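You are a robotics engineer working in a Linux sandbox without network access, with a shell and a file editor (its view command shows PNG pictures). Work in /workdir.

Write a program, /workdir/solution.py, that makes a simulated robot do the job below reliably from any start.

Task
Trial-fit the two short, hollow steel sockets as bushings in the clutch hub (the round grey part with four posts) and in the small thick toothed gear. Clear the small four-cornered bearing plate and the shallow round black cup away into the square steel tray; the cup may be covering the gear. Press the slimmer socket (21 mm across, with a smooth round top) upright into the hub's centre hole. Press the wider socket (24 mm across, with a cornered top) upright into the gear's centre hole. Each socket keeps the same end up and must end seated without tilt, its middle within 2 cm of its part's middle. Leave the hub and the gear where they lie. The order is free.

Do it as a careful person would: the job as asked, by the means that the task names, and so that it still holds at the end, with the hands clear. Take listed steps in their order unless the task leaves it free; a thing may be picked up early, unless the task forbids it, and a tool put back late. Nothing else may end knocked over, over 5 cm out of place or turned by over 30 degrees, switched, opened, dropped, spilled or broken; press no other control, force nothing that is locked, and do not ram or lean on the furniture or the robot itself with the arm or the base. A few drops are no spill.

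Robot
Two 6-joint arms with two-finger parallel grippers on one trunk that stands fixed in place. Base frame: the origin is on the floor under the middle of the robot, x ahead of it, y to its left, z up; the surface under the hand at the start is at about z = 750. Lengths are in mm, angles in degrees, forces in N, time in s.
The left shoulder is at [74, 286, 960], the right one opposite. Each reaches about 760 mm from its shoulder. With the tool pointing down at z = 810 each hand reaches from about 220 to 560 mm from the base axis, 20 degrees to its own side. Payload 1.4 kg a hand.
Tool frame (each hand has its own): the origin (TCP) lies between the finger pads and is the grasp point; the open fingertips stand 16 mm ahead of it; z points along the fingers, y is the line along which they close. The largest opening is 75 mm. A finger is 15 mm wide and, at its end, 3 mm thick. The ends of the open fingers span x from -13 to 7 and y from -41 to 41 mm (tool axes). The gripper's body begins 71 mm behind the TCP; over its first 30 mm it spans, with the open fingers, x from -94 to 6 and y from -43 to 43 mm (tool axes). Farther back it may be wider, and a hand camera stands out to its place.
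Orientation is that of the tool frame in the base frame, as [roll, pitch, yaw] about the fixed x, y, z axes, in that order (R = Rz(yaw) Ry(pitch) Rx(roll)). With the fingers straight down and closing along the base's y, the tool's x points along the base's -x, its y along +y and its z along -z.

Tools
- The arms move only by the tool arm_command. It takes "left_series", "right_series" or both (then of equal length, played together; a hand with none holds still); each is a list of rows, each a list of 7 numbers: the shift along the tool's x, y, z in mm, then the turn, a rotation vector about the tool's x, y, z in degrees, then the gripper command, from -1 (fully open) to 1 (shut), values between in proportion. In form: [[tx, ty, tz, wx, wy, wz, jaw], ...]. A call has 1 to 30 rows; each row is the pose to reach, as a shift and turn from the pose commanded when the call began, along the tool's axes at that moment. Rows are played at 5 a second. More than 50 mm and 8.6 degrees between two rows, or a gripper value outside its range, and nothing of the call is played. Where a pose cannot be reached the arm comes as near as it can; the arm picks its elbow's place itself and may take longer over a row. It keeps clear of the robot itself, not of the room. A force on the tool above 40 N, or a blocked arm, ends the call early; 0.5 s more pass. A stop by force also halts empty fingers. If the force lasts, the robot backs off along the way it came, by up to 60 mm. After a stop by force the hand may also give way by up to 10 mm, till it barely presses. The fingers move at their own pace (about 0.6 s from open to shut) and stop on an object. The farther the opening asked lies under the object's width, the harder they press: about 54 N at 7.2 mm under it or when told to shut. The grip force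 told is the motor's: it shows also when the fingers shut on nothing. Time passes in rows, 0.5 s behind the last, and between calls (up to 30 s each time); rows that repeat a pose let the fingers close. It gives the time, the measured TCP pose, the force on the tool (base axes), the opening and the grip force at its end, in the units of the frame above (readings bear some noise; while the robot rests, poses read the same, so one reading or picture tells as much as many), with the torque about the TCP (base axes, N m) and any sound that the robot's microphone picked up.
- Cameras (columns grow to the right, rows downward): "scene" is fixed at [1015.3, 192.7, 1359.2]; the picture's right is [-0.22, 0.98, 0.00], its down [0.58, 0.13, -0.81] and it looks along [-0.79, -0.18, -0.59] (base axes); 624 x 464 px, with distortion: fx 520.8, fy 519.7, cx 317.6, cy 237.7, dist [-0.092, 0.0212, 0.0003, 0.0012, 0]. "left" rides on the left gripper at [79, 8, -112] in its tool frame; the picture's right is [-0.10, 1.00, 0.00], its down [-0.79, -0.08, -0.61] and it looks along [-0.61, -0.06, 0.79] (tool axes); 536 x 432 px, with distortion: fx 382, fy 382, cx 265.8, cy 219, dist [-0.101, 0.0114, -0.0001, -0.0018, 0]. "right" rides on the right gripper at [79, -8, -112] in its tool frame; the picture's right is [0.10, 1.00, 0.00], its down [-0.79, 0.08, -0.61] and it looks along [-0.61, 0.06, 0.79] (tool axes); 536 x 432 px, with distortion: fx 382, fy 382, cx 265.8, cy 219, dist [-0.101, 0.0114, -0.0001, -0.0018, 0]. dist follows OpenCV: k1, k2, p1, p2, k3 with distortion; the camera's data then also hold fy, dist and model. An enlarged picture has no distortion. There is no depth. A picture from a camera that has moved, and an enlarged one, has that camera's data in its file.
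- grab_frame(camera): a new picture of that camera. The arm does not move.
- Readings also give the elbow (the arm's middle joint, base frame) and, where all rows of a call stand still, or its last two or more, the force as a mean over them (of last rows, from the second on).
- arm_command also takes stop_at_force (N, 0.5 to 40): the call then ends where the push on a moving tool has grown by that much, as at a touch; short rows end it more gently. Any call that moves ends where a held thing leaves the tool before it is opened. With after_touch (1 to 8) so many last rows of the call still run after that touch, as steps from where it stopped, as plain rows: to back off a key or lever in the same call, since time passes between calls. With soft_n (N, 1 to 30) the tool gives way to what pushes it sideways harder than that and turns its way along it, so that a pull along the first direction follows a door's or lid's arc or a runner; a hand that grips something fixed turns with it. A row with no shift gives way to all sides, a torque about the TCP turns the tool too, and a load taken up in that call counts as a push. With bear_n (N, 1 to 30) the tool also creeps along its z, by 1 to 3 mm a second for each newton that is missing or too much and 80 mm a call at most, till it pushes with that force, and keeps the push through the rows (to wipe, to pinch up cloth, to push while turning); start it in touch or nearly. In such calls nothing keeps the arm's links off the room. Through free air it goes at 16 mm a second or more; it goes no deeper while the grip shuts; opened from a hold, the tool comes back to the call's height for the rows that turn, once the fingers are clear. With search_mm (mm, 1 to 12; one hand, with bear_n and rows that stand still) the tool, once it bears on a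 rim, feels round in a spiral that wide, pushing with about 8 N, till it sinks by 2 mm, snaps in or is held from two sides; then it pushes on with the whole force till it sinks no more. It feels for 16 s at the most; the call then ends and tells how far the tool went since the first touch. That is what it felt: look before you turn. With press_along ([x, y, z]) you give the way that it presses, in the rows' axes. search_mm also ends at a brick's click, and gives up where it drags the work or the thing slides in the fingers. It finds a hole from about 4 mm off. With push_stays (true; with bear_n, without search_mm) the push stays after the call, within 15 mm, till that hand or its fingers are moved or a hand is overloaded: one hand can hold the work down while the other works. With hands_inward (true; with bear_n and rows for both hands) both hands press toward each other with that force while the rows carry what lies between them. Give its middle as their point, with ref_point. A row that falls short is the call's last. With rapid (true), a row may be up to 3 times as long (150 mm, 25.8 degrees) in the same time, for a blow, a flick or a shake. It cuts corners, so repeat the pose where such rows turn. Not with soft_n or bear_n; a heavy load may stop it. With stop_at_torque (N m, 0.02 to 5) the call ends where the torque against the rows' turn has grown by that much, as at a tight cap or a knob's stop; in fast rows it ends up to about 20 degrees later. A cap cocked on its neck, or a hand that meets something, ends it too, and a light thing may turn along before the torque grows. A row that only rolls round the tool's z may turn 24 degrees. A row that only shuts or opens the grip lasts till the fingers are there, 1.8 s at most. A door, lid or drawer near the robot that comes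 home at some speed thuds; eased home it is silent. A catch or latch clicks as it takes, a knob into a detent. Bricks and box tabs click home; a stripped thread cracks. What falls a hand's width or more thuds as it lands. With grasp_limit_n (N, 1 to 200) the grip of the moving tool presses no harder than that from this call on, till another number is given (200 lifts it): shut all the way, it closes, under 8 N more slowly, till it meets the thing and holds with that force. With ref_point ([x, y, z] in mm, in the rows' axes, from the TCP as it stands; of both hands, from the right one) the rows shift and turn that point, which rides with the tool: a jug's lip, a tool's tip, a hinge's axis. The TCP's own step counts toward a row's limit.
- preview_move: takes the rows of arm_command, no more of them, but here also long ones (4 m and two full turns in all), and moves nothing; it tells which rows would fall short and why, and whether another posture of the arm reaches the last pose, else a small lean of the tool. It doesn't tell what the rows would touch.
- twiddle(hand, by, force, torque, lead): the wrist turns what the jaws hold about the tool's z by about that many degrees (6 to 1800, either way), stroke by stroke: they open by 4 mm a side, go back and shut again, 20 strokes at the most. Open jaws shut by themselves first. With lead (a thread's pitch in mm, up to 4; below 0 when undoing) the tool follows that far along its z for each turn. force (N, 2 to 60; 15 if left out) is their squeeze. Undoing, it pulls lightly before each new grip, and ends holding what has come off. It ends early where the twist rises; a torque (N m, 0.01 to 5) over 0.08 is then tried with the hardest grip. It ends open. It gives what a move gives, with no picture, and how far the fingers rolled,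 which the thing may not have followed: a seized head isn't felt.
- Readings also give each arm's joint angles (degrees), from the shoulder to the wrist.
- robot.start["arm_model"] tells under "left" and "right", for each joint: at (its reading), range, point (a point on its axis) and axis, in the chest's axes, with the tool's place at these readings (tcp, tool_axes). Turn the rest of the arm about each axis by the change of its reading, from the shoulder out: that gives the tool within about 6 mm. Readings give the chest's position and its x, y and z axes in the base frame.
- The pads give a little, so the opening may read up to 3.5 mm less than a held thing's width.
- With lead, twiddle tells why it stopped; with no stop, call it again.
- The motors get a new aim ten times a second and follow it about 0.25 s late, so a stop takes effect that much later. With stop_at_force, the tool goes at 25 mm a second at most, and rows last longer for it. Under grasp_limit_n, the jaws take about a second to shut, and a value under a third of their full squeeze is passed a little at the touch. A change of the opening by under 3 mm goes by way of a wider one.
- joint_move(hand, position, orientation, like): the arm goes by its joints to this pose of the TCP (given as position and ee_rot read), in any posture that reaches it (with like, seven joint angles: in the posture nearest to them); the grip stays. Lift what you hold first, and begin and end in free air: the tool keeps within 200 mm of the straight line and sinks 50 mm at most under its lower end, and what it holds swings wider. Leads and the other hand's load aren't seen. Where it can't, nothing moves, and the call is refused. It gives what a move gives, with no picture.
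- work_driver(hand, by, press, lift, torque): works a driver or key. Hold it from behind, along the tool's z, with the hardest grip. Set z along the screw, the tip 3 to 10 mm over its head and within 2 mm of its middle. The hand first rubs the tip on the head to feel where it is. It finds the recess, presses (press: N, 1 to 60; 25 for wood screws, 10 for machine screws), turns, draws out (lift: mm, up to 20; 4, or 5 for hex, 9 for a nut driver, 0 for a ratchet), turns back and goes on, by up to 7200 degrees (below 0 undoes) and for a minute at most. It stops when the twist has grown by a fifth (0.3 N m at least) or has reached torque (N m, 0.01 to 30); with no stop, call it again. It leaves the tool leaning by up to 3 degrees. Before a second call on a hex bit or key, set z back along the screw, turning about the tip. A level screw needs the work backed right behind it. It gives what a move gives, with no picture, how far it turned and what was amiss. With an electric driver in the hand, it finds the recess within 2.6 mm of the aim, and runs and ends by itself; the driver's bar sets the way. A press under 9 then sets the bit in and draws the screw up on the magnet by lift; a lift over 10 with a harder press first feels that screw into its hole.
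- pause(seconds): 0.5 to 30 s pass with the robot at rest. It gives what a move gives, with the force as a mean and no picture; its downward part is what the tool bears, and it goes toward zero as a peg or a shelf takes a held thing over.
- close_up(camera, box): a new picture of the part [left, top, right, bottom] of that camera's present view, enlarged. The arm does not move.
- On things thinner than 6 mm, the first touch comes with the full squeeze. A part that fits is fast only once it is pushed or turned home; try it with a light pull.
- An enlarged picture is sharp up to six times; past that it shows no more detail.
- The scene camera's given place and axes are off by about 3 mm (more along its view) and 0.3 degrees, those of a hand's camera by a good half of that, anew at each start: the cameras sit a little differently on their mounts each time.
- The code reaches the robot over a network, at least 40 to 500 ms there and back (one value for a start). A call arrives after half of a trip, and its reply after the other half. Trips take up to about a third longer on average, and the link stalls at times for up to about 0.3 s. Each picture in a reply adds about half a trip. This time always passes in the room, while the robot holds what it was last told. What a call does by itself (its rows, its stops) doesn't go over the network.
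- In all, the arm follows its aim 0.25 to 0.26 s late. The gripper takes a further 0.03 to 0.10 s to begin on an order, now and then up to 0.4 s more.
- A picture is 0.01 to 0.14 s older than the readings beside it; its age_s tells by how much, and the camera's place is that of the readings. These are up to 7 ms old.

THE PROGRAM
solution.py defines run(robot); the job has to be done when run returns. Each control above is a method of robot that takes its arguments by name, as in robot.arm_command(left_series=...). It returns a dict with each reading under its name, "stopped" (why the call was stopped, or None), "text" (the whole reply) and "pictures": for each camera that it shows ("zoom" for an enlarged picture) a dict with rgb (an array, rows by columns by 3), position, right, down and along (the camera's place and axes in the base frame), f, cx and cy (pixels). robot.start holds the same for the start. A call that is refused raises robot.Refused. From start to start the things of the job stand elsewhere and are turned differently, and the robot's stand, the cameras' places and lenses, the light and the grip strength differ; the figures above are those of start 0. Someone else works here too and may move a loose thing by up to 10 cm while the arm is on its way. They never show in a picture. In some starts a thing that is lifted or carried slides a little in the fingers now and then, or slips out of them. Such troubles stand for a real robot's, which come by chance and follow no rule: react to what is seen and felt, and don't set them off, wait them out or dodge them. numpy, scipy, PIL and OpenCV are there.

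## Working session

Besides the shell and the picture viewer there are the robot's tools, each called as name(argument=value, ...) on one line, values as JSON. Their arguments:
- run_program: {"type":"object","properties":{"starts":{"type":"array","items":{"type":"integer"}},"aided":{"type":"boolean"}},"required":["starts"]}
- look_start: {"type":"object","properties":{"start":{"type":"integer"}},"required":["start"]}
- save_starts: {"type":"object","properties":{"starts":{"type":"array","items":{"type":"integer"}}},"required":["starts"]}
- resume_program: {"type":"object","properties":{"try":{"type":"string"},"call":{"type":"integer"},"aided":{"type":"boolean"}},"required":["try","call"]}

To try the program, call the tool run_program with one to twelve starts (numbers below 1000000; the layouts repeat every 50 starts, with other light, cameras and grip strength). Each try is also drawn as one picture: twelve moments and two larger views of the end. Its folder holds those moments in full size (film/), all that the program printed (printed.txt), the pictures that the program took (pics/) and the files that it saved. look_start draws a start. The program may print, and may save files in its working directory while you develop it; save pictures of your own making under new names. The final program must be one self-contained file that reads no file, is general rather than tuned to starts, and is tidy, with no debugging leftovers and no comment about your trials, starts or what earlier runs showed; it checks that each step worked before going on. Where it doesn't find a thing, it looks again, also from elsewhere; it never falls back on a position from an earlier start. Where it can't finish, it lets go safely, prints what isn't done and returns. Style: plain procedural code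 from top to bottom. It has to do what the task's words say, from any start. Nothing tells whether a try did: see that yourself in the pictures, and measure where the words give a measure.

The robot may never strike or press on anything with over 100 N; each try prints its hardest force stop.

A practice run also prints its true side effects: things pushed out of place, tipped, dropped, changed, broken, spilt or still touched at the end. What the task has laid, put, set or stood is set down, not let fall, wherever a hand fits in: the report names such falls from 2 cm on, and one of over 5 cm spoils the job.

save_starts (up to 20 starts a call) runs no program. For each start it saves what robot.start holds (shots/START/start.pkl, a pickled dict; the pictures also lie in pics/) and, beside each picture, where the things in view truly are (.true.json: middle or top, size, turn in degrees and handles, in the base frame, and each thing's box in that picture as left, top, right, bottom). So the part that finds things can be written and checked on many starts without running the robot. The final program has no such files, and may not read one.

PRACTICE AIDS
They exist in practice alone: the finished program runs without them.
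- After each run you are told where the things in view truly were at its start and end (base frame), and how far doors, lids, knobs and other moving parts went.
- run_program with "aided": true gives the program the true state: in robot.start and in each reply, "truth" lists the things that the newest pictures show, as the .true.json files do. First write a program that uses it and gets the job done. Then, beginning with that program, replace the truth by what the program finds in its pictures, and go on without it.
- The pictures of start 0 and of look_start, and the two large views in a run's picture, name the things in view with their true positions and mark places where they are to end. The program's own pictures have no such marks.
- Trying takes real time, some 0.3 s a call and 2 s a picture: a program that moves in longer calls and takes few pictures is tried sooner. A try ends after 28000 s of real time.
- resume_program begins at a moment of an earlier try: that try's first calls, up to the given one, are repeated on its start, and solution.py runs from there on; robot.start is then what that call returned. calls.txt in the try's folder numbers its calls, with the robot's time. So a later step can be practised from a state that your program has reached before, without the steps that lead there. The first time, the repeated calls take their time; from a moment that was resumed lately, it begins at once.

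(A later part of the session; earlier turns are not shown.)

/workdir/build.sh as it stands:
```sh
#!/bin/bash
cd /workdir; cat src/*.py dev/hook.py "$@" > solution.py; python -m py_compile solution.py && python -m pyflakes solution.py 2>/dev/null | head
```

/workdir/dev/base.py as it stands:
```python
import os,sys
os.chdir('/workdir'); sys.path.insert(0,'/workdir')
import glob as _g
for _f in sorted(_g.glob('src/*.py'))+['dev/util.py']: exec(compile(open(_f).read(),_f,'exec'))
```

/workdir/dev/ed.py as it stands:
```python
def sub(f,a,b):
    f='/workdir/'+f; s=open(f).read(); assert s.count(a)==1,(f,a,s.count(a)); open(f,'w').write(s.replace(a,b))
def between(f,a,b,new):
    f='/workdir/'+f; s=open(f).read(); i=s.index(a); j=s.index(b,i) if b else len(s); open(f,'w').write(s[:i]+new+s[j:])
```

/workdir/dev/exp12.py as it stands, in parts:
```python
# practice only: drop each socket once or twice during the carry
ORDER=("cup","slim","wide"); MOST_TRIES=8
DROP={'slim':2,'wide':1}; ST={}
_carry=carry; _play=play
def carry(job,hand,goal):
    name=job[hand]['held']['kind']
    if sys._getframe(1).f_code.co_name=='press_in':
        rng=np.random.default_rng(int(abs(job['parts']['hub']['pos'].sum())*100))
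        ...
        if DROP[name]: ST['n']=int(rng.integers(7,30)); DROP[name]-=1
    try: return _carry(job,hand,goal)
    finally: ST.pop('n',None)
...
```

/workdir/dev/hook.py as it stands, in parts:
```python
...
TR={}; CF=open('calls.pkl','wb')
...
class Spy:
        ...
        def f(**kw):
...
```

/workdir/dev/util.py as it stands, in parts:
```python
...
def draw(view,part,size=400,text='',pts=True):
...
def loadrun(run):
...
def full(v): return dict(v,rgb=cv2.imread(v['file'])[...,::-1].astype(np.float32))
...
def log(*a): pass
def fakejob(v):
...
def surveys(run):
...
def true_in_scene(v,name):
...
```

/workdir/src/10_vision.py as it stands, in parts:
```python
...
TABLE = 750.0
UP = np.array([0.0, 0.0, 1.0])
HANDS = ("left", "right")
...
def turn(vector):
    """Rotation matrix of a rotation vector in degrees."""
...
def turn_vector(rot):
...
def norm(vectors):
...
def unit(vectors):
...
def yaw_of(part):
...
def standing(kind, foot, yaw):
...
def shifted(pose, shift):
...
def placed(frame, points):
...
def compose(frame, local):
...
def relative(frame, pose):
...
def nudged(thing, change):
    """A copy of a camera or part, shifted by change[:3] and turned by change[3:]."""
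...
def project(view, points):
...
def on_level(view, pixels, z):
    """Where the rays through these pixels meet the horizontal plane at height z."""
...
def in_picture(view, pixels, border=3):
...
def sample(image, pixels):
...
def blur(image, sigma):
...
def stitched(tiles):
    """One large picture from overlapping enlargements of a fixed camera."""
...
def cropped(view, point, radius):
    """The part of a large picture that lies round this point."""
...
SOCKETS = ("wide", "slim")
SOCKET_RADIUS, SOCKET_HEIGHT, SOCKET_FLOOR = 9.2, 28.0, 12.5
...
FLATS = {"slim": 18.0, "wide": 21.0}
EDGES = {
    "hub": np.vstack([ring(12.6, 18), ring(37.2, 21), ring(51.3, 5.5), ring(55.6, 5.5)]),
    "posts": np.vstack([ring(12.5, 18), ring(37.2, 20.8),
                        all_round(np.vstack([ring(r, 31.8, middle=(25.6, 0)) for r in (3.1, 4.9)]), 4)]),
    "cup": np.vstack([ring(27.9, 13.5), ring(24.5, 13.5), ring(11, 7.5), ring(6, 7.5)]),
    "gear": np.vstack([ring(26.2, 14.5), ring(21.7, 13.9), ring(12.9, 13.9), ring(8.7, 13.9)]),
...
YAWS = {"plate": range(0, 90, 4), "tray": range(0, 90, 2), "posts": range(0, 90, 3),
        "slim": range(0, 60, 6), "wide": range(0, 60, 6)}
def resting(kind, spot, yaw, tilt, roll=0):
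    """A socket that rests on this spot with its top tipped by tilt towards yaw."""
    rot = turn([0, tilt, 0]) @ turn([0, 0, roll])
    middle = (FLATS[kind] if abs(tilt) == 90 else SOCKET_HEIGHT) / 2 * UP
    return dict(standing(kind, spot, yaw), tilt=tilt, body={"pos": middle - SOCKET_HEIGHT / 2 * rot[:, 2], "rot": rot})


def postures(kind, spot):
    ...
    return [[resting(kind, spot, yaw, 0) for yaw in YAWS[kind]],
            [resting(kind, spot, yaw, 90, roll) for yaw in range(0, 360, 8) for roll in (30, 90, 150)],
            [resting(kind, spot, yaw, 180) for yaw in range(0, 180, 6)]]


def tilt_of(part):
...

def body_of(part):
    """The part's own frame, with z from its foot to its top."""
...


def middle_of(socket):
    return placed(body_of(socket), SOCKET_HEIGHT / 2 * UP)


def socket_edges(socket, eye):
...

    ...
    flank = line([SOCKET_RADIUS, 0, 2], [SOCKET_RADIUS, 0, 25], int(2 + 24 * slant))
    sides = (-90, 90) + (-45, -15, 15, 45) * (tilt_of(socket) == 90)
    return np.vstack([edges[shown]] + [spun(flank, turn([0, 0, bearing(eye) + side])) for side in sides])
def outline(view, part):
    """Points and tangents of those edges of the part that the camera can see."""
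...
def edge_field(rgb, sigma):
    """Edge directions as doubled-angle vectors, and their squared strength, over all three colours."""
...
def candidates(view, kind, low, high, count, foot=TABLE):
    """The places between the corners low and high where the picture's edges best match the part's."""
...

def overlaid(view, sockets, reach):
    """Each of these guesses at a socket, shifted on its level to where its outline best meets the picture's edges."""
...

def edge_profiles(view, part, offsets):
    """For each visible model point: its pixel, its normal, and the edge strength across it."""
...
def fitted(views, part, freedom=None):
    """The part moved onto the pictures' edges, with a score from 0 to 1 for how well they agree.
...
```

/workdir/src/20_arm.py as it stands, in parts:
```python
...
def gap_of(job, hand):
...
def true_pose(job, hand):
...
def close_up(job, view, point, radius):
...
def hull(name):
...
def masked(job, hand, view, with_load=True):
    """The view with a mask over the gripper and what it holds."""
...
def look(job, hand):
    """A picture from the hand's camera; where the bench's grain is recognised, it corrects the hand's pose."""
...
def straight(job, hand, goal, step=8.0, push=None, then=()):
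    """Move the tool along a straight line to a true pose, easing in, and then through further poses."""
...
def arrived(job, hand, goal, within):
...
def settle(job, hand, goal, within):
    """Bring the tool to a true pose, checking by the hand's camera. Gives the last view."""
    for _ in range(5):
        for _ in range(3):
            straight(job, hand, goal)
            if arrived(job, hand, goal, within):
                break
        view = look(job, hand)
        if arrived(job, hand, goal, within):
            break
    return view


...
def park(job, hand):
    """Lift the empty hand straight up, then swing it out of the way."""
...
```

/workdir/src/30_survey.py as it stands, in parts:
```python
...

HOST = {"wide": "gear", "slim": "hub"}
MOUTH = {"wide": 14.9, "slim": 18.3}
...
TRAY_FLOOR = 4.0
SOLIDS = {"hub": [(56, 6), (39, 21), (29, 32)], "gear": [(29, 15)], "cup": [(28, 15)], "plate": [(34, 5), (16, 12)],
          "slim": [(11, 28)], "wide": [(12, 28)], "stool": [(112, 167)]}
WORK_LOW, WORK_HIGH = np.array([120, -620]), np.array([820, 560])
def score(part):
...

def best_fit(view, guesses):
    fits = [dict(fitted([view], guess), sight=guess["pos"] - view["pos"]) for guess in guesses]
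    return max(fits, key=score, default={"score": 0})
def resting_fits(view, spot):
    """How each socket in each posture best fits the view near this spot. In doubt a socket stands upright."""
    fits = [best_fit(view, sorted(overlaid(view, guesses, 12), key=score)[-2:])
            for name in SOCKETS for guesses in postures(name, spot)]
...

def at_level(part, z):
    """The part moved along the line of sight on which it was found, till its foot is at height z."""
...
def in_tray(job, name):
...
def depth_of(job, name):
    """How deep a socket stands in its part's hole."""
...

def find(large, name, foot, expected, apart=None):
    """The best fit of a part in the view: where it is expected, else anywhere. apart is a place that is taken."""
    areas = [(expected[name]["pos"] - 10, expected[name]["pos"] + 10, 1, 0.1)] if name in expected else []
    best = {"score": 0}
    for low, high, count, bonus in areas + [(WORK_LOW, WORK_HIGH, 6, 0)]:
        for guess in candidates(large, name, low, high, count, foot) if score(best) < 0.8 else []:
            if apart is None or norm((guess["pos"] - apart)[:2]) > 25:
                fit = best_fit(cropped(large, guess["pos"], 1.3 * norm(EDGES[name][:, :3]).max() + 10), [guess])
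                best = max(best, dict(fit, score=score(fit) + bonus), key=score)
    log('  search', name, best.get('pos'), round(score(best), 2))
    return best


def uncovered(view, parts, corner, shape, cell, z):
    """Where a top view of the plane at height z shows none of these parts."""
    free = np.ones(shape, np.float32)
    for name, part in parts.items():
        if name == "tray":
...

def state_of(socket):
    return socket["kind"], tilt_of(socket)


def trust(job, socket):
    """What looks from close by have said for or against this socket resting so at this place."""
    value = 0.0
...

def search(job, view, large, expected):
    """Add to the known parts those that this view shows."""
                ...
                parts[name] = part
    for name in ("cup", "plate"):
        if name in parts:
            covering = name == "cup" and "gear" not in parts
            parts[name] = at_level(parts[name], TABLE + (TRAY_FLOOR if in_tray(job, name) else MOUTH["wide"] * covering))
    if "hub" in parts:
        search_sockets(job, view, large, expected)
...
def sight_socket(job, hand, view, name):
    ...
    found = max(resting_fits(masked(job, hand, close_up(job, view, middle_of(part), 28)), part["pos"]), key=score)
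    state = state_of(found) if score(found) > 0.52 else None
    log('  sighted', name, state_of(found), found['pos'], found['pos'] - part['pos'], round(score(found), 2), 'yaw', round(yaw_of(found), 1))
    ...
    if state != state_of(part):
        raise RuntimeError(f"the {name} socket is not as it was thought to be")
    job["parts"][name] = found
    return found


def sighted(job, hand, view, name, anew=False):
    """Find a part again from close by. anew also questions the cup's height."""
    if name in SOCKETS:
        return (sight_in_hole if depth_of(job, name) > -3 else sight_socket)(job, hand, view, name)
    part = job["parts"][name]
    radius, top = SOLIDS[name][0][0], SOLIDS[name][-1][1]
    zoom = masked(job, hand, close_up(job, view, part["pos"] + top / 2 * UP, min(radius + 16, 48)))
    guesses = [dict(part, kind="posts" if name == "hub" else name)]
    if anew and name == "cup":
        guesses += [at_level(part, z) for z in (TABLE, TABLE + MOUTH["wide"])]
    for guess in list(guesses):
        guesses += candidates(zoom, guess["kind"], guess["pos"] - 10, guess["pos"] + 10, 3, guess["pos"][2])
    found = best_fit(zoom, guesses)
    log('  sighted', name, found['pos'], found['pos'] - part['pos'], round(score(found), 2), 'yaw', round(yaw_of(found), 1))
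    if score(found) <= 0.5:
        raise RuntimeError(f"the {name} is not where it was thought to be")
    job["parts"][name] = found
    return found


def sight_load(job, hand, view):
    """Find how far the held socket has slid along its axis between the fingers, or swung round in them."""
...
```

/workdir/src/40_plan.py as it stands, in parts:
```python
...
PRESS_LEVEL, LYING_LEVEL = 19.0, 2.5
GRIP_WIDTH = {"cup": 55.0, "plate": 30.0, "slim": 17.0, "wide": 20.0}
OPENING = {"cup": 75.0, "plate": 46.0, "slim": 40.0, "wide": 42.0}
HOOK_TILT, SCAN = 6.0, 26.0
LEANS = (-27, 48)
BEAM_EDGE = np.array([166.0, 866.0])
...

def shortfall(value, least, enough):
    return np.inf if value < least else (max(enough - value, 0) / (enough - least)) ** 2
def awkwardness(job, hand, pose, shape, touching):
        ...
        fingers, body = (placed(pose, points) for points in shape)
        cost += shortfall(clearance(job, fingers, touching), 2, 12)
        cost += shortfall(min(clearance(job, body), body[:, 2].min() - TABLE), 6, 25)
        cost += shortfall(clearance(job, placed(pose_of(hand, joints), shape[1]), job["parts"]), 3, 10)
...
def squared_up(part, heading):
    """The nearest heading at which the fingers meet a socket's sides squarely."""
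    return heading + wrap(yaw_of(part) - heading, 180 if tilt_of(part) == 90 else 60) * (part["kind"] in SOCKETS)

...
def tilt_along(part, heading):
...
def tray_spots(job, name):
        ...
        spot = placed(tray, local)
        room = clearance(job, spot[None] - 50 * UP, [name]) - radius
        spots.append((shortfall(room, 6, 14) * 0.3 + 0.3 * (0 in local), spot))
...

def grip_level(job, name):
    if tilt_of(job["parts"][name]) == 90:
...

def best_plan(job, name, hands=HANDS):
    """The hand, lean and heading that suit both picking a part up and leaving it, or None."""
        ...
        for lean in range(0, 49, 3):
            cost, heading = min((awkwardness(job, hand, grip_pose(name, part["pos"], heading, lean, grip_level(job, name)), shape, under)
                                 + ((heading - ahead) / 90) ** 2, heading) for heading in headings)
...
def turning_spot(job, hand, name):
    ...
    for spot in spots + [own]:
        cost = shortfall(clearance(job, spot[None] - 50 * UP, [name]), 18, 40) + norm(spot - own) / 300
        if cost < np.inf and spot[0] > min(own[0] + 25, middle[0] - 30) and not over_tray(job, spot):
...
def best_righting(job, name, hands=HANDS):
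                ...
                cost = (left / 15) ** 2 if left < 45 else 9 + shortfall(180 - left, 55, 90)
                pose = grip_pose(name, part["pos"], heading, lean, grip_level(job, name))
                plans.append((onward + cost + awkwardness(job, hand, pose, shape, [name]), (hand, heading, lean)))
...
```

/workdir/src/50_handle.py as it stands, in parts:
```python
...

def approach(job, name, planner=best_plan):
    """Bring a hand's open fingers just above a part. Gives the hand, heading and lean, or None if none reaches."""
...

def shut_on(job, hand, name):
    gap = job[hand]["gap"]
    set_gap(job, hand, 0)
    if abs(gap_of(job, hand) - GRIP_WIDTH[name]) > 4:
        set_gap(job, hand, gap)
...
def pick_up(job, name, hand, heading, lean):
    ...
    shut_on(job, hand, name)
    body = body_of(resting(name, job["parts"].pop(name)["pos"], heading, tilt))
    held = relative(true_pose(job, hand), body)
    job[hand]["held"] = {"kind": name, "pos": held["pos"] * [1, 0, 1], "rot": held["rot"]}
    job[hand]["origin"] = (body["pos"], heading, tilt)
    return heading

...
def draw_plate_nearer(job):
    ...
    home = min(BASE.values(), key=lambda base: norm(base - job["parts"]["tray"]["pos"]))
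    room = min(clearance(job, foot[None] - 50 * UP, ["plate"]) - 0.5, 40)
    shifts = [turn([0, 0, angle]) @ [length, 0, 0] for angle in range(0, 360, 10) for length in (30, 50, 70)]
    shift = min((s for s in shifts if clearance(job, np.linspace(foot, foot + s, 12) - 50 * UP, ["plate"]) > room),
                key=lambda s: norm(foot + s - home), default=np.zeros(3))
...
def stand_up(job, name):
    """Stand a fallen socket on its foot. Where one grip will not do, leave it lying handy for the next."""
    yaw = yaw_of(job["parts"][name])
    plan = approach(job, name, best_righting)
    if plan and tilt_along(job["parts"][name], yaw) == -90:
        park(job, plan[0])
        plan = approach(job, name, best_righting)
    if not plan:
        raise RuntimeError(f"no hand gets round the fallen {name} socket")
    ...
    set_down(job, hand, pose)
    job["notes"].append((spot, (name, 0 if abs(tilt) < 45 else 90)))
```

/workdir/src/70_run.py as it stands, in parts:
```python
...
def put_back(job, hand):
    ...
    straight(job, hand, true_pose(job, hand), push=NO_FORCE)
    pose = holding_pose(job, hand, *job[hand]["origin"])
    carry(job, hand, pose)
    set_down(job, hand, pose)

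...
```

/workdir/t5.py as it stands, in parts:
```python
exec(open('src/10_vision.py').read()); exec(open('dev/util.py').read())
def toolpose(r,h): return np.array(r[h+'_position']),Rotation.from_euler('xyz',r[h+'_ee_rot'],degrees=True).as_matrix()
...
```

```bash
cd /workdir && for n in cup plate; do grep -h "  sighted $n" runs/03[03]*/log.txt runs/029*/log.txt| sed 's/.*\] \([0-9.]*\) yaw.*/\1/' | sort | tr '\n' ' '; echo; for f in runs/030*/log.txt; do grep -h "  search $n" $f | awk '{printf "%s ",$NF}' | cut -c1-20; done | tr '\n' '|'; echo; done; cat > /tmp/p.py <<'E'
exec(open('/workdir/dev/ed.py').read())
between('src/10_vision.py','def overlaid','def edge_profiles','''def overlaid(view, guesses):
    """Each guess at a part's attitude, shifted on its level to where its outline best meets the picture's edges."""
    kind, middle, half, span = guesses[0]["kind"], middle_of(guesses[0]), 32, 20
    cell = 0.6 if kind in SOCKETS else 1.05
    step = cell * view["f"][0] / norm(middle - view["pos"])
    view = cropped(view, middle, 60 * cell)
    centre = project(view, middle)
    pixels = centre + step * (np.dstack(np.indices([2 * (half + span) + 1] * 2)[::-1]) - half - span)
    field = edge_field(sample(blur(view["rgb"], 0.4 * step), pixels), 0.5)
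    field = blur(field[..., :2] * in_picture(view, pixels)[..., None] / (field[..., 2:] + 0.03 ** 2), 0.7)
    windows = np.lib.stride_tricks.sliding_window_view(field, [2 * span + 1] * 2, (0, 1))
    found = []
    for guess in guesses:
        points, tangents = outline(view, guess)
        pixels = project(view, points)
        tx, ty = unit(project(view, points + 0.1 * tangents) - pixels).T
        columns, rows = (np.round((pixels - centre) / step).astype(int).clip(-half, half) + half).T
        match = np.tensordot(np.float32([ty * ty - tx * tx, -2 * tx * ty]).T, windows[rows, columns], 2)
        _, best, _, place = cv2.minMaxLoc(match / len(points))
        shift = on_level(view, centre + step * np.subtract(place, span), middle[2])[0] - middle
        found.append(dict(shifted(guess, shift), score=best))
    return found


''')
sub('src/10_vision.py','''def middle_of(socket):
    return placed(body_of(socket), SOCKET_HEIGHT / 2 * UP)''','''def middle_of(part):
    return placed(body_of(part), EDGES[part["kind"]][:, 2].max() / 2 * UP)''')
sub('src/30_survey.py','overlaid(view, guesses, 12)','overlaid(view, guesses)')
sub('src/30_survey.py','''def best_fit(view, guesses):
    fits = [dict(fitted([view], guess), sight''','''def best_fit(view, guesses, freedom=None):
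    fits = [dict(fitted([view], guess, freedom), sight''')
sub('src/30_survey.py','def at_level','''def sloping_fit(view, name, places):
    """The best fit near these places of the cup or plate, which may have come to rest aslope on something."""
    slopes = [np.array([0, 0, 0, a, b, 0]) for a in range(-40, 41, 10) for b in range(-40, 41, 10) if np.hypot(a, b) < 45]
    rough = [fit for place in places for fit in overlaid(
        view, [nudged(standing(name, place, yaw), slope) for yaw in YAWS.get(name, [0])[::2] for slope in slopes])]
    freedom = [5, 5, 5, 10, 10, 5 * (name in YAWS)]
    return best_fit(view, [fitted([view], fit, freedom) for fit in sorted(rough, key=score)[-6:]], freedom)


def at_level''')
E
python /tmp/p.py; cat > dev/e6.py <<'E'
exec(open('/workdir/dev/base.py').read())
ims=[]
slope=lambda f:turn_vector(f['rot']@turn([0,0,-yaw_of(f)]))[:2].round()
for run,n in [('033_start20','cup'),('033_start26','cup'),('033_start4','cup'),('028_start18','plate'),('029_start16','plate'),('029_start22','cup')]:
    S,V=surveys(run); k=1 if run[:3]=='033' else 2 if run[:3]=='028' else 0
    large=stitched([full(v) for v in S[k]]); ref=[v for v in V.values() if v['pic']>S[k][-1]['pic'] and 'look' in v['tag']][0]
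    T=ref['truth'][n]; p=true_in_scene(dict(ref,parts={a:b for a,b in ref['parts'].items() if a!=n}),n); q=ref['parts'][n]; t=time.time()
    w=cropped(large,p,60); f=sloping_fit(w,n,[q['pos']]); print(run,n,T['tilt'],'scene',round(score(q),2),round(score(f),2),slope(f),middle_of(f)-p,'%.1fs'%(time.time()-t)); ims.append(draw(w,f,260))
    Z=[v for v in V.values() if v['pic']>ref['pic'] and 'sighted approach' in v['tag'] and norm(v['tools'][v['tag'].split()[1]]['pos'][:2]-p[:2])<30][0]
    w=masked(fakejob(Z),Z['tag'].split()[1],full(Z)); t=time.time(); f=sloping_fit(w,n,[at_level(f,TABLE+z)['pos'] for z in (2,12,22,32)]); print('      hand',round(score(f),2),slope(f),middle_of(f)-p,'%.1fs'%(time.time()-t)); ims.append(draw(w,f,260))
cv2.imwrite('v/t.png',np.vstack([np.hstack(ims[0::2]),np.hstack(ims[1::2])]))
E
python dev/e6.py
```

```text
0.41 0.43 0.45 0.46 0.46 0.47 0.47 0.47 0.48 0.49 0.49 0.5 0.5 0.5 0.5 0.51 0.77 0.77 0.79 0.8 0.81 0.82 0.82 0.82 0.82 0.82 0.82 0.83 0.83 0.84 0.84 0.84 0.84 0.84 0.85 0.85 0.85 0.85 0.85 0.86 0.86 0.86 0.86 0.86 0.86 0.86 0.87 0.87 0.87 0.87 0.87 0.87 0.87 0.87 0.87 0.87 0.87 0.88 0.88 0.88 0.88 0.88 0.88 0.89 0.9 0.9 0.9 0.9 0.9 0.91 0.91 0.92 0.92 0.94 
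0.93 0.92 0.92 0.92 |0.91 0.95 0.95 0.95 |0.93 0.9 0.9 0.9 0.9|0.93 0.91 0.9 0.91 0|0.94 0.89 0.89 0.89 |0.92 0.94 0.94 0.94 |0.92 0.94 0.94 0.94 |0.79 0.93 0.93 0.93 |0.94 0.94 0.94 0.95 |0.93 0.95 0.94 0.94 |0.9 0.89 0.89 0.88 0|
0.13 0.61 0.61 0.66 0.67 0.67 0.67 0.68 0.68 0.68 0.69 0.71 0.71 0.72 0.72 0.72 0.73 0.74 0.74 0.74 0.74 0.74 0.76 0.77 0.78 0.78 0.79 
0.91 0.91 0.8 0.8 0.|0.96 0.96 0.94 0.94 |0.96 0.96 0.94 0.94 |0.97 0.97 0.95 0.95 |0.97 0.97 0.94 0.94 |0.97 0.97 0.95 0.95 |0.96 0.96 0.96 0.91 |0.96 0.97 0.96 0.92 |0.97 0.97 0.97 0.95 |0.97 0.97 0.93 0.93 |0.96 0.96 0.91 0.91 |
033_start20 cup 24 scene 0.89 0.91 [-20. -10.] [ 1.43 -1.07 -3.42] 0.2s
      hand 0.89 [-23.  -5.] [ 1.57 -0.85 -0.45] 0.4s
033_start26 cup 18 scene 0.83 0.89 [ 1. 18.] [-0.1  -0.58 -3.76] 0.2s
      hand 0.85 [ 1. 19.] [0.34 0.22 0.67] 0.4s
033_start4 cup 0 scene 0.93 0.93 [-1. -0.] [-0.29  0.22 -0.74] 0.2s
      hand 0.78 [-1.  0.] [-0.21 -0.16  0.23] 0.4s
028_start18 plate 5 scene 0.96 0.97 [2. 2.] [-0.6   0.1  12.94] 1.2s
      hand 0.71 [0. 5.] [-0.19  0.7   0.2 ] 4.1s
029_start16 plate 0 scene 0.97 0.98 [-1.  1.] [ 1.5   0.64 14.35] 1.1sTraceback (most recent call last):
  File "/workdir/dev/e6.py", line 9, in <module>
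    Z=[v for v in V.values() if v['pic']>ref['pic'] and 'sighted approach' in v['tag'] and norm(v['tools'][v['tag'].split()[1]]['pos'][:2]-p[:2])<30][0]
      ~~~~~~~~~~~~~~~~~~~~~~~~~~~~~~~~~~~~~~~~~~~~~~~~~~~~~~~~~~~~~~~~~~~~~~~~~~~~~~~~~~~~~~~~~~~~~~~~~~~~~~~~~~~~~~~~~~~~~~~~~~~~~~~~~~~~~~~~~~~~~~~^^^
IndexError: list index out of range
```

View /workdir/v/t.png

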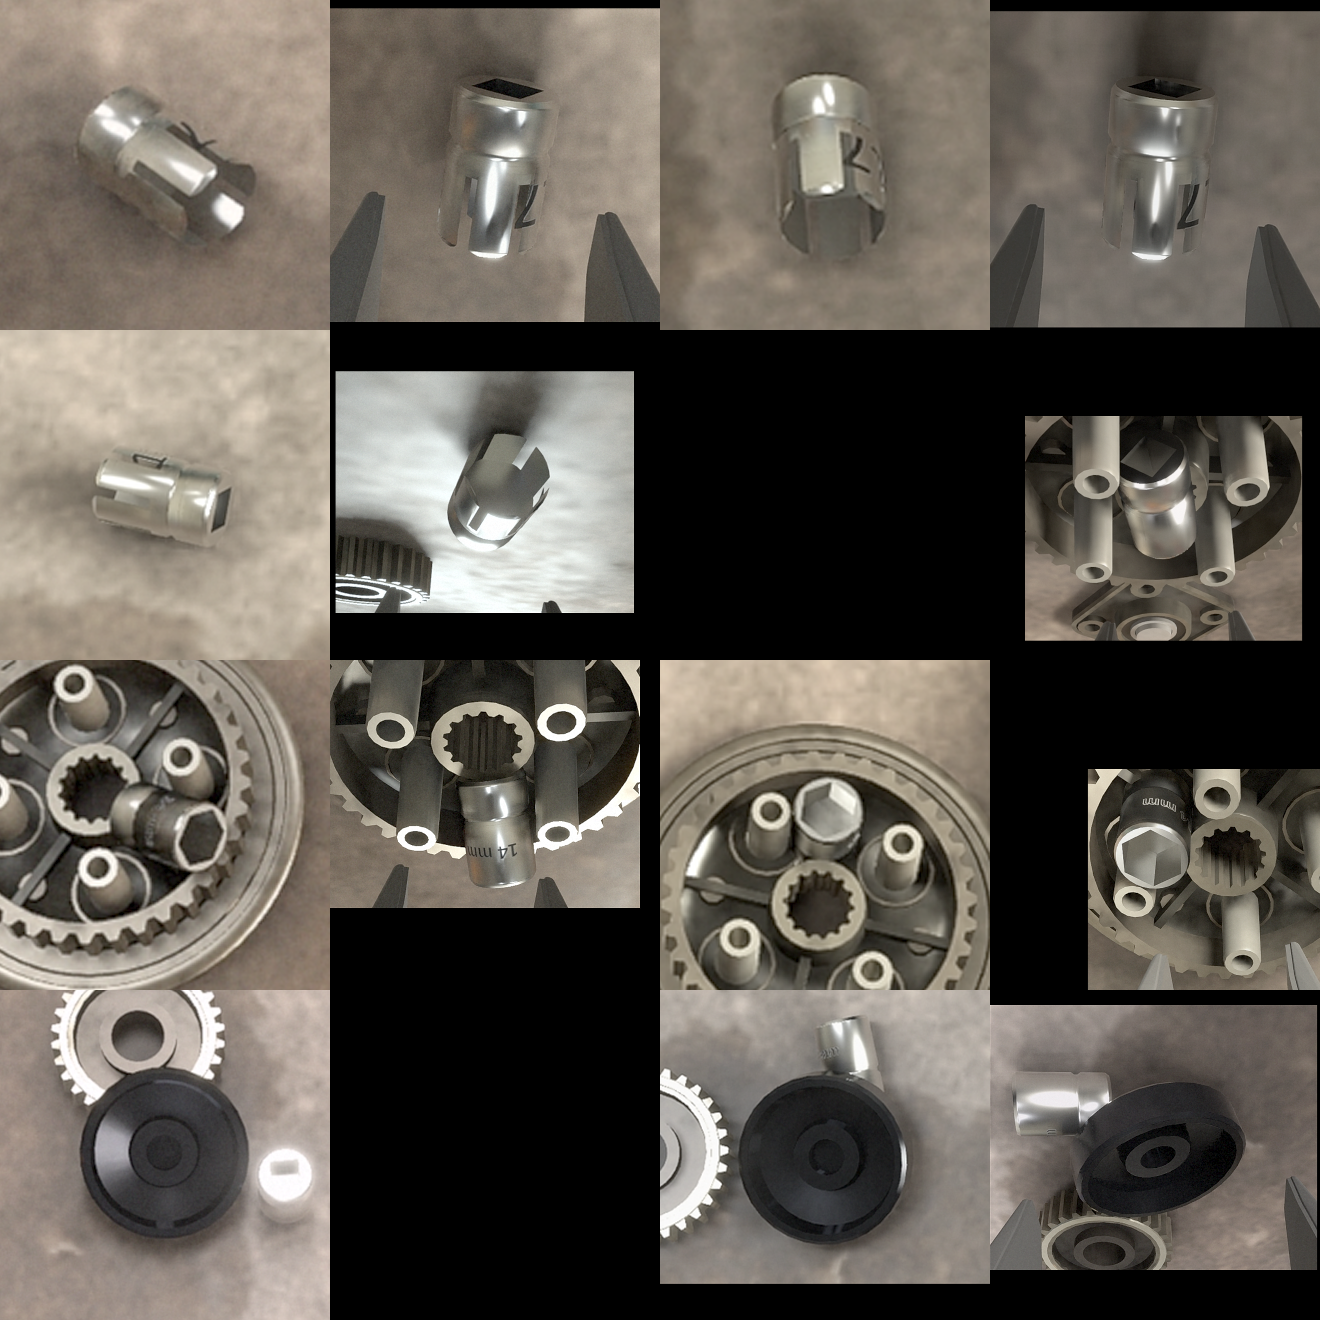

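```bash
cd /workdir && cat > /tmp/p.py <<'E'
exec(open('/workdir/dev/ed.py').read())
# ---- lying sockets at 80 or 90 degrees
sub('src/10_vision.py','(FLATS[kind] if abs(tilt) == 90 else','(FLATS[kind] if 45 < abs(tilt) < 135 else')
sub('src/10_vision.py','''[resting(kind, spot, yaw, 90, roll) for yaw in range(0, 360, 8) for roll in (30, 90, 150)]''','''[resting(kind, spot, yaw, tilt, roll) for yaw in range(0, 360, 8) for tilt in (80, 90) for roll in (30, 90, 150)]''')
sub('src/10_vision.py','def body_of','''def is_lying(part):
    return 45 < tilt_of(part) < 135


def body_of''')
sub('src/10_vision.py','(tilt_of(socket) == 90)','is_lying(socket)')
sub('src/30_survey.py','return socket["kind"], tilt_of(socket)','return socket["kind"], round(tilt_of(socket) / 90)')
sub('src/40_plan.py','180 if tilt_of(part) == 90 else 60','180 if is_lying(part) else 60')
sub('src/50_handle.py','(name, 0 if abs(tilt) < 45 else 90)','(name, round(abs(tilt) / 90))')
# ---- cup and plate aslope
between('src/30_survey.py','def find(','def uncovered','''def find(large, name, foot, expected, apart=None):
    """The best fit of a part in the view: where it is expected, else anywhere. apart is a place that is taken."""
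    areas = [(expected[name]["pos"] - 10, expected[name]["pos"] + 10, 1, 0.1)] if name in expected else []
    best = {"score": 0}
    for low, high, count, bonus in areas + [(WORK_LOW, WORK_HIGH, 6, 0)]:
        for guess in candidates(large, name, low, high, count, foot) if score(best) < 0.8 else []:
            if apart is None or norm((guess["pos"] - apart)[:2]) > 25:
                view = cropped(large, guess["pos"], 1.3 * norm(EDGES[name][:, :3]).max() + 20)
                fit = best_fit(view, [guess])
                if name in CLEARED and score(best) < 0.8:
                    fit = or_sloping(view, fit, [guess["pos"]])
                best = max(best, dict(fit, score=score(fit) + bonus), key=score)
    log('  search', name, best.get('pos'), best.get('rot', np.eye(3))[:2, 2] * 57, round(score(best), 2))
    return best


''')
between('src/30_survey.py','def sloping_fit','def at_level','''def or_sloping(view, fit, places):
    """This fit of the cup or plate, or a clearly better one that has it resting aslope near one of the places."""
    name = fit["kind"]
    slopes = [np.array([0, 0, 0, a, b, 0]) for a in range(-40, 41, 10) for b in range(-40, 41, 10) if np.hypot(a, b) < 45]
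    rough = [guess for place in places for guess in overlaid(
        view, [nudged(standing(name, place, yaw), slope) for yaw in YAWS.get(name, [0])[::2] for slope in slopes])]
    freedom = [5, 5, 5, 10, 10, 5 * (name in YAWS)]
    other = best_fit(view, [fitted([view], guess, freedom) for guess in sorted(rough, key=score)[-6:]], freedom)
    return other if score(other) > score(fit) + 0.06 else fit


''')
sub('src/30_survey.py','HOST = {','CLEARED = ("cup", "plate")\nHOST = {')
sub('src/30_survey.py','''    for name in ("cup", "plate"):
        if name in parts:
            covering = name == "cup" and "gear" not in parts
            parts[name] = at_level(parts[name], TABLE + (TRAY_FLOOR if in_tray(job, name) else MOUTH["wide"] * covering))
''','''    for name in CLEARED:
        if name in parts:
            parts[name] = supported(job, name)
''')
sub('src/30_survey.py','def search(job','''def supported(job, name):
    """The cup or plate, moved along its line of sight till it bears on the bench or on something there."""
    floor = TABLE + (TRAY_FLOOR if in_tray(job, name) else MOUTH["wide"] * (name == "cup" and "gear" not in job["parts"]))
    for rise in range(45):
        part = at_level(job["parts"][name], floor + rise)
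        rim, core = (placed(part, hull(name) * [share, share, 1]) for share in (0.9, 0.4))
        if rim[:, 2].min() > floor - 0.5 and clearance(job, core, CLEARED + SOCKETS) > -0.5:
            break
    return part


def search(job''')
between('src/30_survey.py','def sighted','def sight_load','''def sighted(job, hand, view, name, anew=False):
    """Find a part again from close by. anew also questions its height and slope."""
    if name in SOCKETS:
        return (sight_in_hole if depth_of(job, name) > -3 else sight_socket)(job, hand, view, name)
    part, kind = job["parts"][name], "posts" if name == "hub" else name
    radius, top, place = SOLIDS[name][0][0], SOLIDS[name][-1][1], part["pos"]
    zoom = masked(job, hand, close_up(job, view, place + top / 2 * UP, min(radius + 16, 48)))
    found = best_fit(zoom, [dict(part, kind=kind)] + candidates(zoom, kind, place - 10, place + 10, 3, place[2]))
    if anew:
        found = or_sloping(zoom, found, [at_level(part, TABLE + z)["pos"] for z in (2, 13, 24, 35)])
    log('  sighted', name, found['pos'], found['pos'] - part['pos'], found['rot'][:2, 2] * 57, round(score(found), 2), 'yaw', round(yaw_of(found), 1))
    if score(found) <= 0.5:
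        raise RuntimeError(f"the {name} is not where it was thought to be")
    job["parts"][name] = found
    return found


''')
# ---- grips in the part's own frame
between('src/40_plan.py','def grip_level','def best_plan','''def grip_on(job, name, heading, lean):
    """The tool's pose for gripping a part as it rests."""
    part = job["parts"][name]
    level = LYING_LEVEL if is_lying(part) else PRESS_LEVEL if name in SOCKETS and depth_of(job, name) > 2 else None
    return compose(part, grip_pose(name, np.zeros(3), heading - yaw_of(part), lean, level))


def opening(job, name):
    """How wide the fingers go round a part: less round a socket that is hemmed in."""
    hemmed_in = name in SOCKETS and room_at(job, job["parts"][name]["pos"], name) < 26
    return GRIP_WIDTH[name] + 10 + 3 * is_lying(job["parts"][name]) if hemmed_in else OPENING[name]


''')
sub('src/40_plan.py','def shortfall','''def room_at(job, places, name):
    """How far these places are from all things but the named one, as seen from above."""
    return clearance(job, np.reshape(places, (-1, 3)) - 200 * UP, [name])


def shortfall''')
sub('src/40_plan.py','clearance(job, spot[None] - 50 * UP, [name]) - radius','room_at(job, spot, name) - radius')
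sub('src/40_plan.py','clearance(job, spot[None] - 50 * UP, [name]), 18','room_at(job, spot, name), 18')
sub('src/50_handle.py','clearance(job, foot[None] - 50 * UP, ["plate"])','room_at(job, foot, "plate")')
sub('src/50_handle.py','clearance(job, np.linspace(foot, foot + s, 12) - 50 * UP, ["plate"])','room_at(job, np.linspace(foot, foot + s, 12), "plate")')
sub('src/40_plan.py','grip_pose(name, part["pos"], heading, lean, grip_level(job, name)), shape, under','grip_on(job, name, heading, lean), shape, under')
sub('src/40_plan.py','pose = grip_pose(name, part["pos"], heading, lean, grip_level(job, name))','pose = grip_on(job, name, heading, lean)')
sub('src/40_plan.py','''        cost += shortfall(clearance(job, fingers, touching), 2, 12)
''','''        cost += shortfall(clearance(job, fingers, touching), 2, 12) + shortfall(fingers[:, 2].min() - TABLE, 1, 2)
''')
between('src/50_handle.py','def approach','def shut_on','''def approach(job, name, planner=best_plan, again=True):
    """Bring a hand's open fingers just above a part. Gives the hand, heading and lean, or None if none reaches.

    Where the part turns out to rest quite otherwise, the hand comes a second time."""
    hands, part = list(HANDS), job["parts"][name]
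    while plan := planner(job, name, hands):
        hand, heading, lean = plan
        hover(job, hand, grip_on(job, name, heading, max(lean, 0)))
        if plan := planner(job, name, [hand]):
            break
        hands.remove(hand)
        park(job, hand)
    if not plan:
        return None
    hand, heading, lean = plan
    job[hand]["gap"] = opening(job, name)
    view = settle(job, hand, shifted(grip_on(job, name, heading, max(lean, 0)), 30 * UP), 2.5)
    change = relative(body_of(part), body_of(sighted(job, hand, view, name, anew=True)))
    if again and (norm(change["pos"]) > 12 or change["rot"][2, 2] < 0.99):
        park(job, hand)
        return approach(job, name, planner, again=False)
    return plan


''')
sub('src/50_handle.py','pose = grip_pose(name, part["pos"], heading, lean, grip_level(job, name))','pose = grip_on(job, name, heading, lean)')
sub('src/50_handle.py','''    body = body_of(resting(name, job["parts"].pop(name)["pos"], heading, tilt))
    held = relative(true_pose(job, hand), body)
    job[hand]["held"] = {"kind": name, "pos": held["pos"] * [1, 0, 1], "rot": held["rot"]}
    job[hand]["origin"] = (body["pos"], heading, tilt)
''','''    part, tool = job["parts"].pop(name), true_pose(job, hand)
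    held = relative(tool, compose(part, body_of(resting(name, np.zeros(3), heading - yaw_of(part), tilt))))
    job[hand].update(origin=tool, held={"kind": name, "pos": held["pos"] * [1, 0, 1], "rot": held["rot"]})
''')
sub('src/70_run.py','''    pose = holding_pose(job, hand, *job[hand]["origin"])
    carry(job, hand, pose)
    set_down(job, hand, pose)''','''    carry(job, hand, job[hand]["origin"])
    set_down(job, hand, job[hand]["origin"])''')
sub('src/50_handle.py','''    yaw = yaw_of(job["parts"][name])
    plan = approach(job, name, best_righting)
    if plan and tilt_along(job["parts"][name], yaw) == -90:
        park(job, plan[0])
        plan = approach(job, name, best_righting)
''','''    plan = approach(job, name, best_righting)
''')
sub('src/20_arm.py','''            straight(job, hand, goal)
            if arrived(job, hand, goal, within):
                break
        view = look(job, hand)
        if arrived(job, hand, goal, within):
            break
''','''            straight(job, hand, goal)
            blocked = job["reading"][hand + "_ft_force"][2] > 18
            if blocked or arrived(job, hand, goal, within):
                break
        view = look(job, hand)
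        if blocked or arrived(job, hand, goal, within):
            break
''')
sub('src/20_arm.py','''checking by the hand's camera. Gives the last view.''','''checking by the hand's camera, unless it lands on something. Gives the last view.''')
E
python /tmp/p.py; cat > dev/e7.py <<'E'
exec(open('/workdir/dev/base.py').read())
ims=[]
for s in (13,39,26,20):
    V,fs=loadrun(f'033_start{s}')
    for v in V.values():
      for n in SOCKETS:
        if 'sight_socket' in v['tag'] and n in v['truth'] and v['truth'][n]['tilt']>70 and norm(v['parts'][n]['pos'][:2]-v['truth'][n]['centre'][:2])<15 and (abs(project(v,v['parts'][n]['pos'])-[268,216])<150).all():
            w=masked(fakejob(v),v['tag'].split()[1],full(v)); F=resting_fits(w,v['parts'][n]['pos']); f=max(F,key=score); print(s,n,np.array([score(x) for x in F]),tilt_of(f)); ims.append(draw(w,f,350))
cv2.imwrite('v/t.png',np.hstack(ims[:4]))
import re
F=[]
for r in glob.glob('runs/030*/log.txt'):
    for l in open(r):
        m=re.search(r'F \[[-\d.]+, [-\d.]+, ([-\d.]+)\] gap ([\d.]+) ([\d.]+)',l)
        if m and (float(m[3])<5 or float(m[2])>25): F.append(float(m[1]))
print(np.percentile(F,[50,90,99,99.7,100]),len(F))
E
python dev/e7.py
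```

```text
13 wide [0.42 0.53 0.29 0.38 0.52 0.34] 80
13 wide [0.43 0.54 0.32 0.41 0.52 0.36] 80
13 wide [0.31 0.46 0.19 0.27 0.56 0.26] 80
39 wide [0.36 0.51 0.24 0.37 0.45 0.25] 80
[-0.1   2.57 10.1  10.4  11.  ] 1284
```

View /workdir/v/t.png

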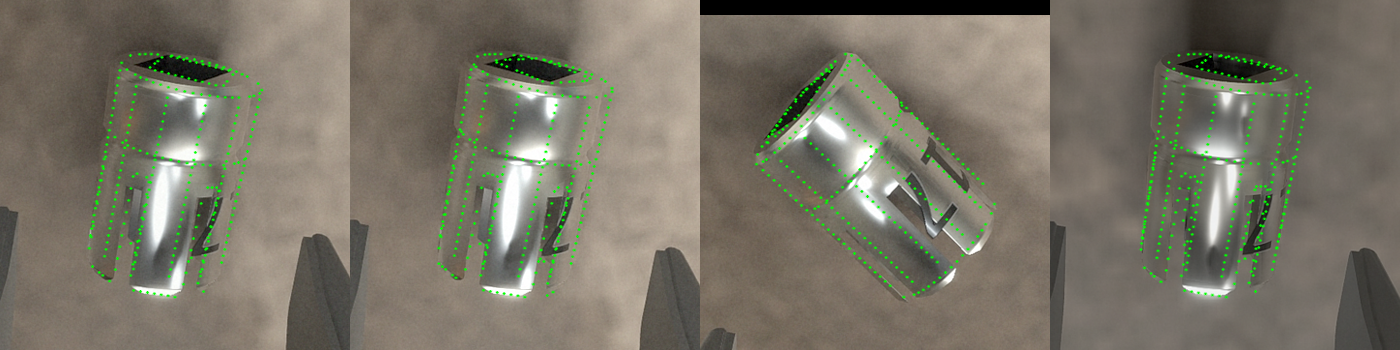

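```bash
cd /workdir && cat > /tmp/p.py <<'E'
exec(open('/workdir/dev/ed.py').read())
between('src/30_survey.py','def state_of','def trust','''def state_of(socket):
    """Which socket it is and how it rests. On their sides the two look alike."""
    return "lying" if is_lying(socket) else (socket["kind"], tilt_of(socket))


''')
sub('src/30_survey.py','if score(found) > 0.52 else None','if score(found) > (0.42 if is_lying(found) else 0.52) else None')
sub('src/30_survey.py','''socket is not as it was thought to be")
    job["parts"][name] = found
    return found''','''socket is not as it was thought to be")
    job["parts"][name] = dict(found, kind=name)
    return found''')
sub('src/50_handle.py','''    job["notes"].append((spot, (name, round(abs(tilt) / 90))))
''','''    job["notes"].clear()
''')
sub('src/50_handle.py','''    if abs(gap_of(job, hand) - GRIP_WIDTH[name]) > 4:''','''    if not -4 < gap_of(job, hand) - GRIP_WIDTH[name] < 4 + 3 * is_lying(job["parts"][name]):''')
sub('src/50_handle.py','''        hover(job, hand, grip_on(job, name, heading, max(lean, 0)))''','''        hover(job, hand, grip_on(job, name, heading, lean if lean >= 0 else VIEWING_LEAN))''')
sub('src/50_handle.py','''shifted(grip_on(job, name, heading, max(lean, 0)), 30 * UP)''','''shifted(grip_on(job, name, heading, lean if lean >= 0 else VIEWING_LEAN), 30 * UP)''')
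sub('src/50_handle.py','''    if not plan:
        return None
''','''    if not plan:
        job["notes"].append((part["pos"], None))
        return None
''')
sub('src/40_plan.py','LEANS = (-27, 48)','LEANS, VIEWING_LEAN = (-27, 48), 12')
sub('dev/exp12.py','ORDER=("cup","slim","wide"); MOST_TRIES=8','MOST_TRIES=6')
sub('dev/exp12.py',"DROP={'slim':2,'wide':1}","DROP={'cup':2,'plate':2,'slim':1,'wide':1}")
between('dev/exp12.py',"    if sys._getframe(1)","    try: return _carry",'''    if sys._getframe(1).f_code.co_name in('press_in','clear_away') and DROP[name]:
        rng=np.random.default_rng(int(abs(job['parts']['hub']['pos'].sum())*1000)); DROP[name]-=1
        if name in SOCKETS:
            straight(job,hand,shifted(true_pose(job,hand),30*UP))
            straight(job,hand,nudged(true_pose(job,hand),np.r_[15,0,0,turn([0,0,rng.uniform(0,360)])@[42,0,0]])); ST['n']=0
        else: ST['n']=int(rng.uniform(14,12+norm((goal['pos']-true_pose(job,hand)['pos'])[:2])/9))
''')
open('/workdir/dev/exp12.py','a').write('''    for n in CLEARED:
        if n in TR and not (in_tray(job,n) and TR[n]['centre'][2]<763): log('SURVEY',n,np.array(TR[n]['centre'],int),TR[n]['tilt'],'seen',(middle_of(P[n]).round(),round(np.degrees(np.arccos(min(1,P[n]['rot'][2,2]))))) if n in P else None)
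_is_done=is_done
def is_done(job,name):
    if name in SOCKETS: return DROP[name]==0 and TR[name]['tilt']<5
    return _is_done(job,name)
_print=print
def print(*a,**k):
    if a[0]!='Starting over:': _print(*a,**k)
''')
E
python /tmp/p.py; ./build.sh dev/exp12.py; cat > steps.sh <<'E'
#!/bin/bash
# steps.sh run [pattern]
grep -E "${2:-^(STEP|TROUBLE|SURVEY|Trace|.*Error)}" /workdir/runs/$1/log.txt | sed 's/np.float64//g; s/array//g; s/\(\.[0-9][0-9]\)[0-9]*/\1/g; s/[](),[]//g; s/\. / /g; s/  */ /g; s/SURVEY/S/; s/ true//g; s/as it was thought to be//; s/where it was thought to be/there/' | cut -c1-110 | uniq | tr '\n' ';' | sed 's/STEP/\n*/g'; echo
E
chmod +x steps.sh
```

```text
(no output)
```

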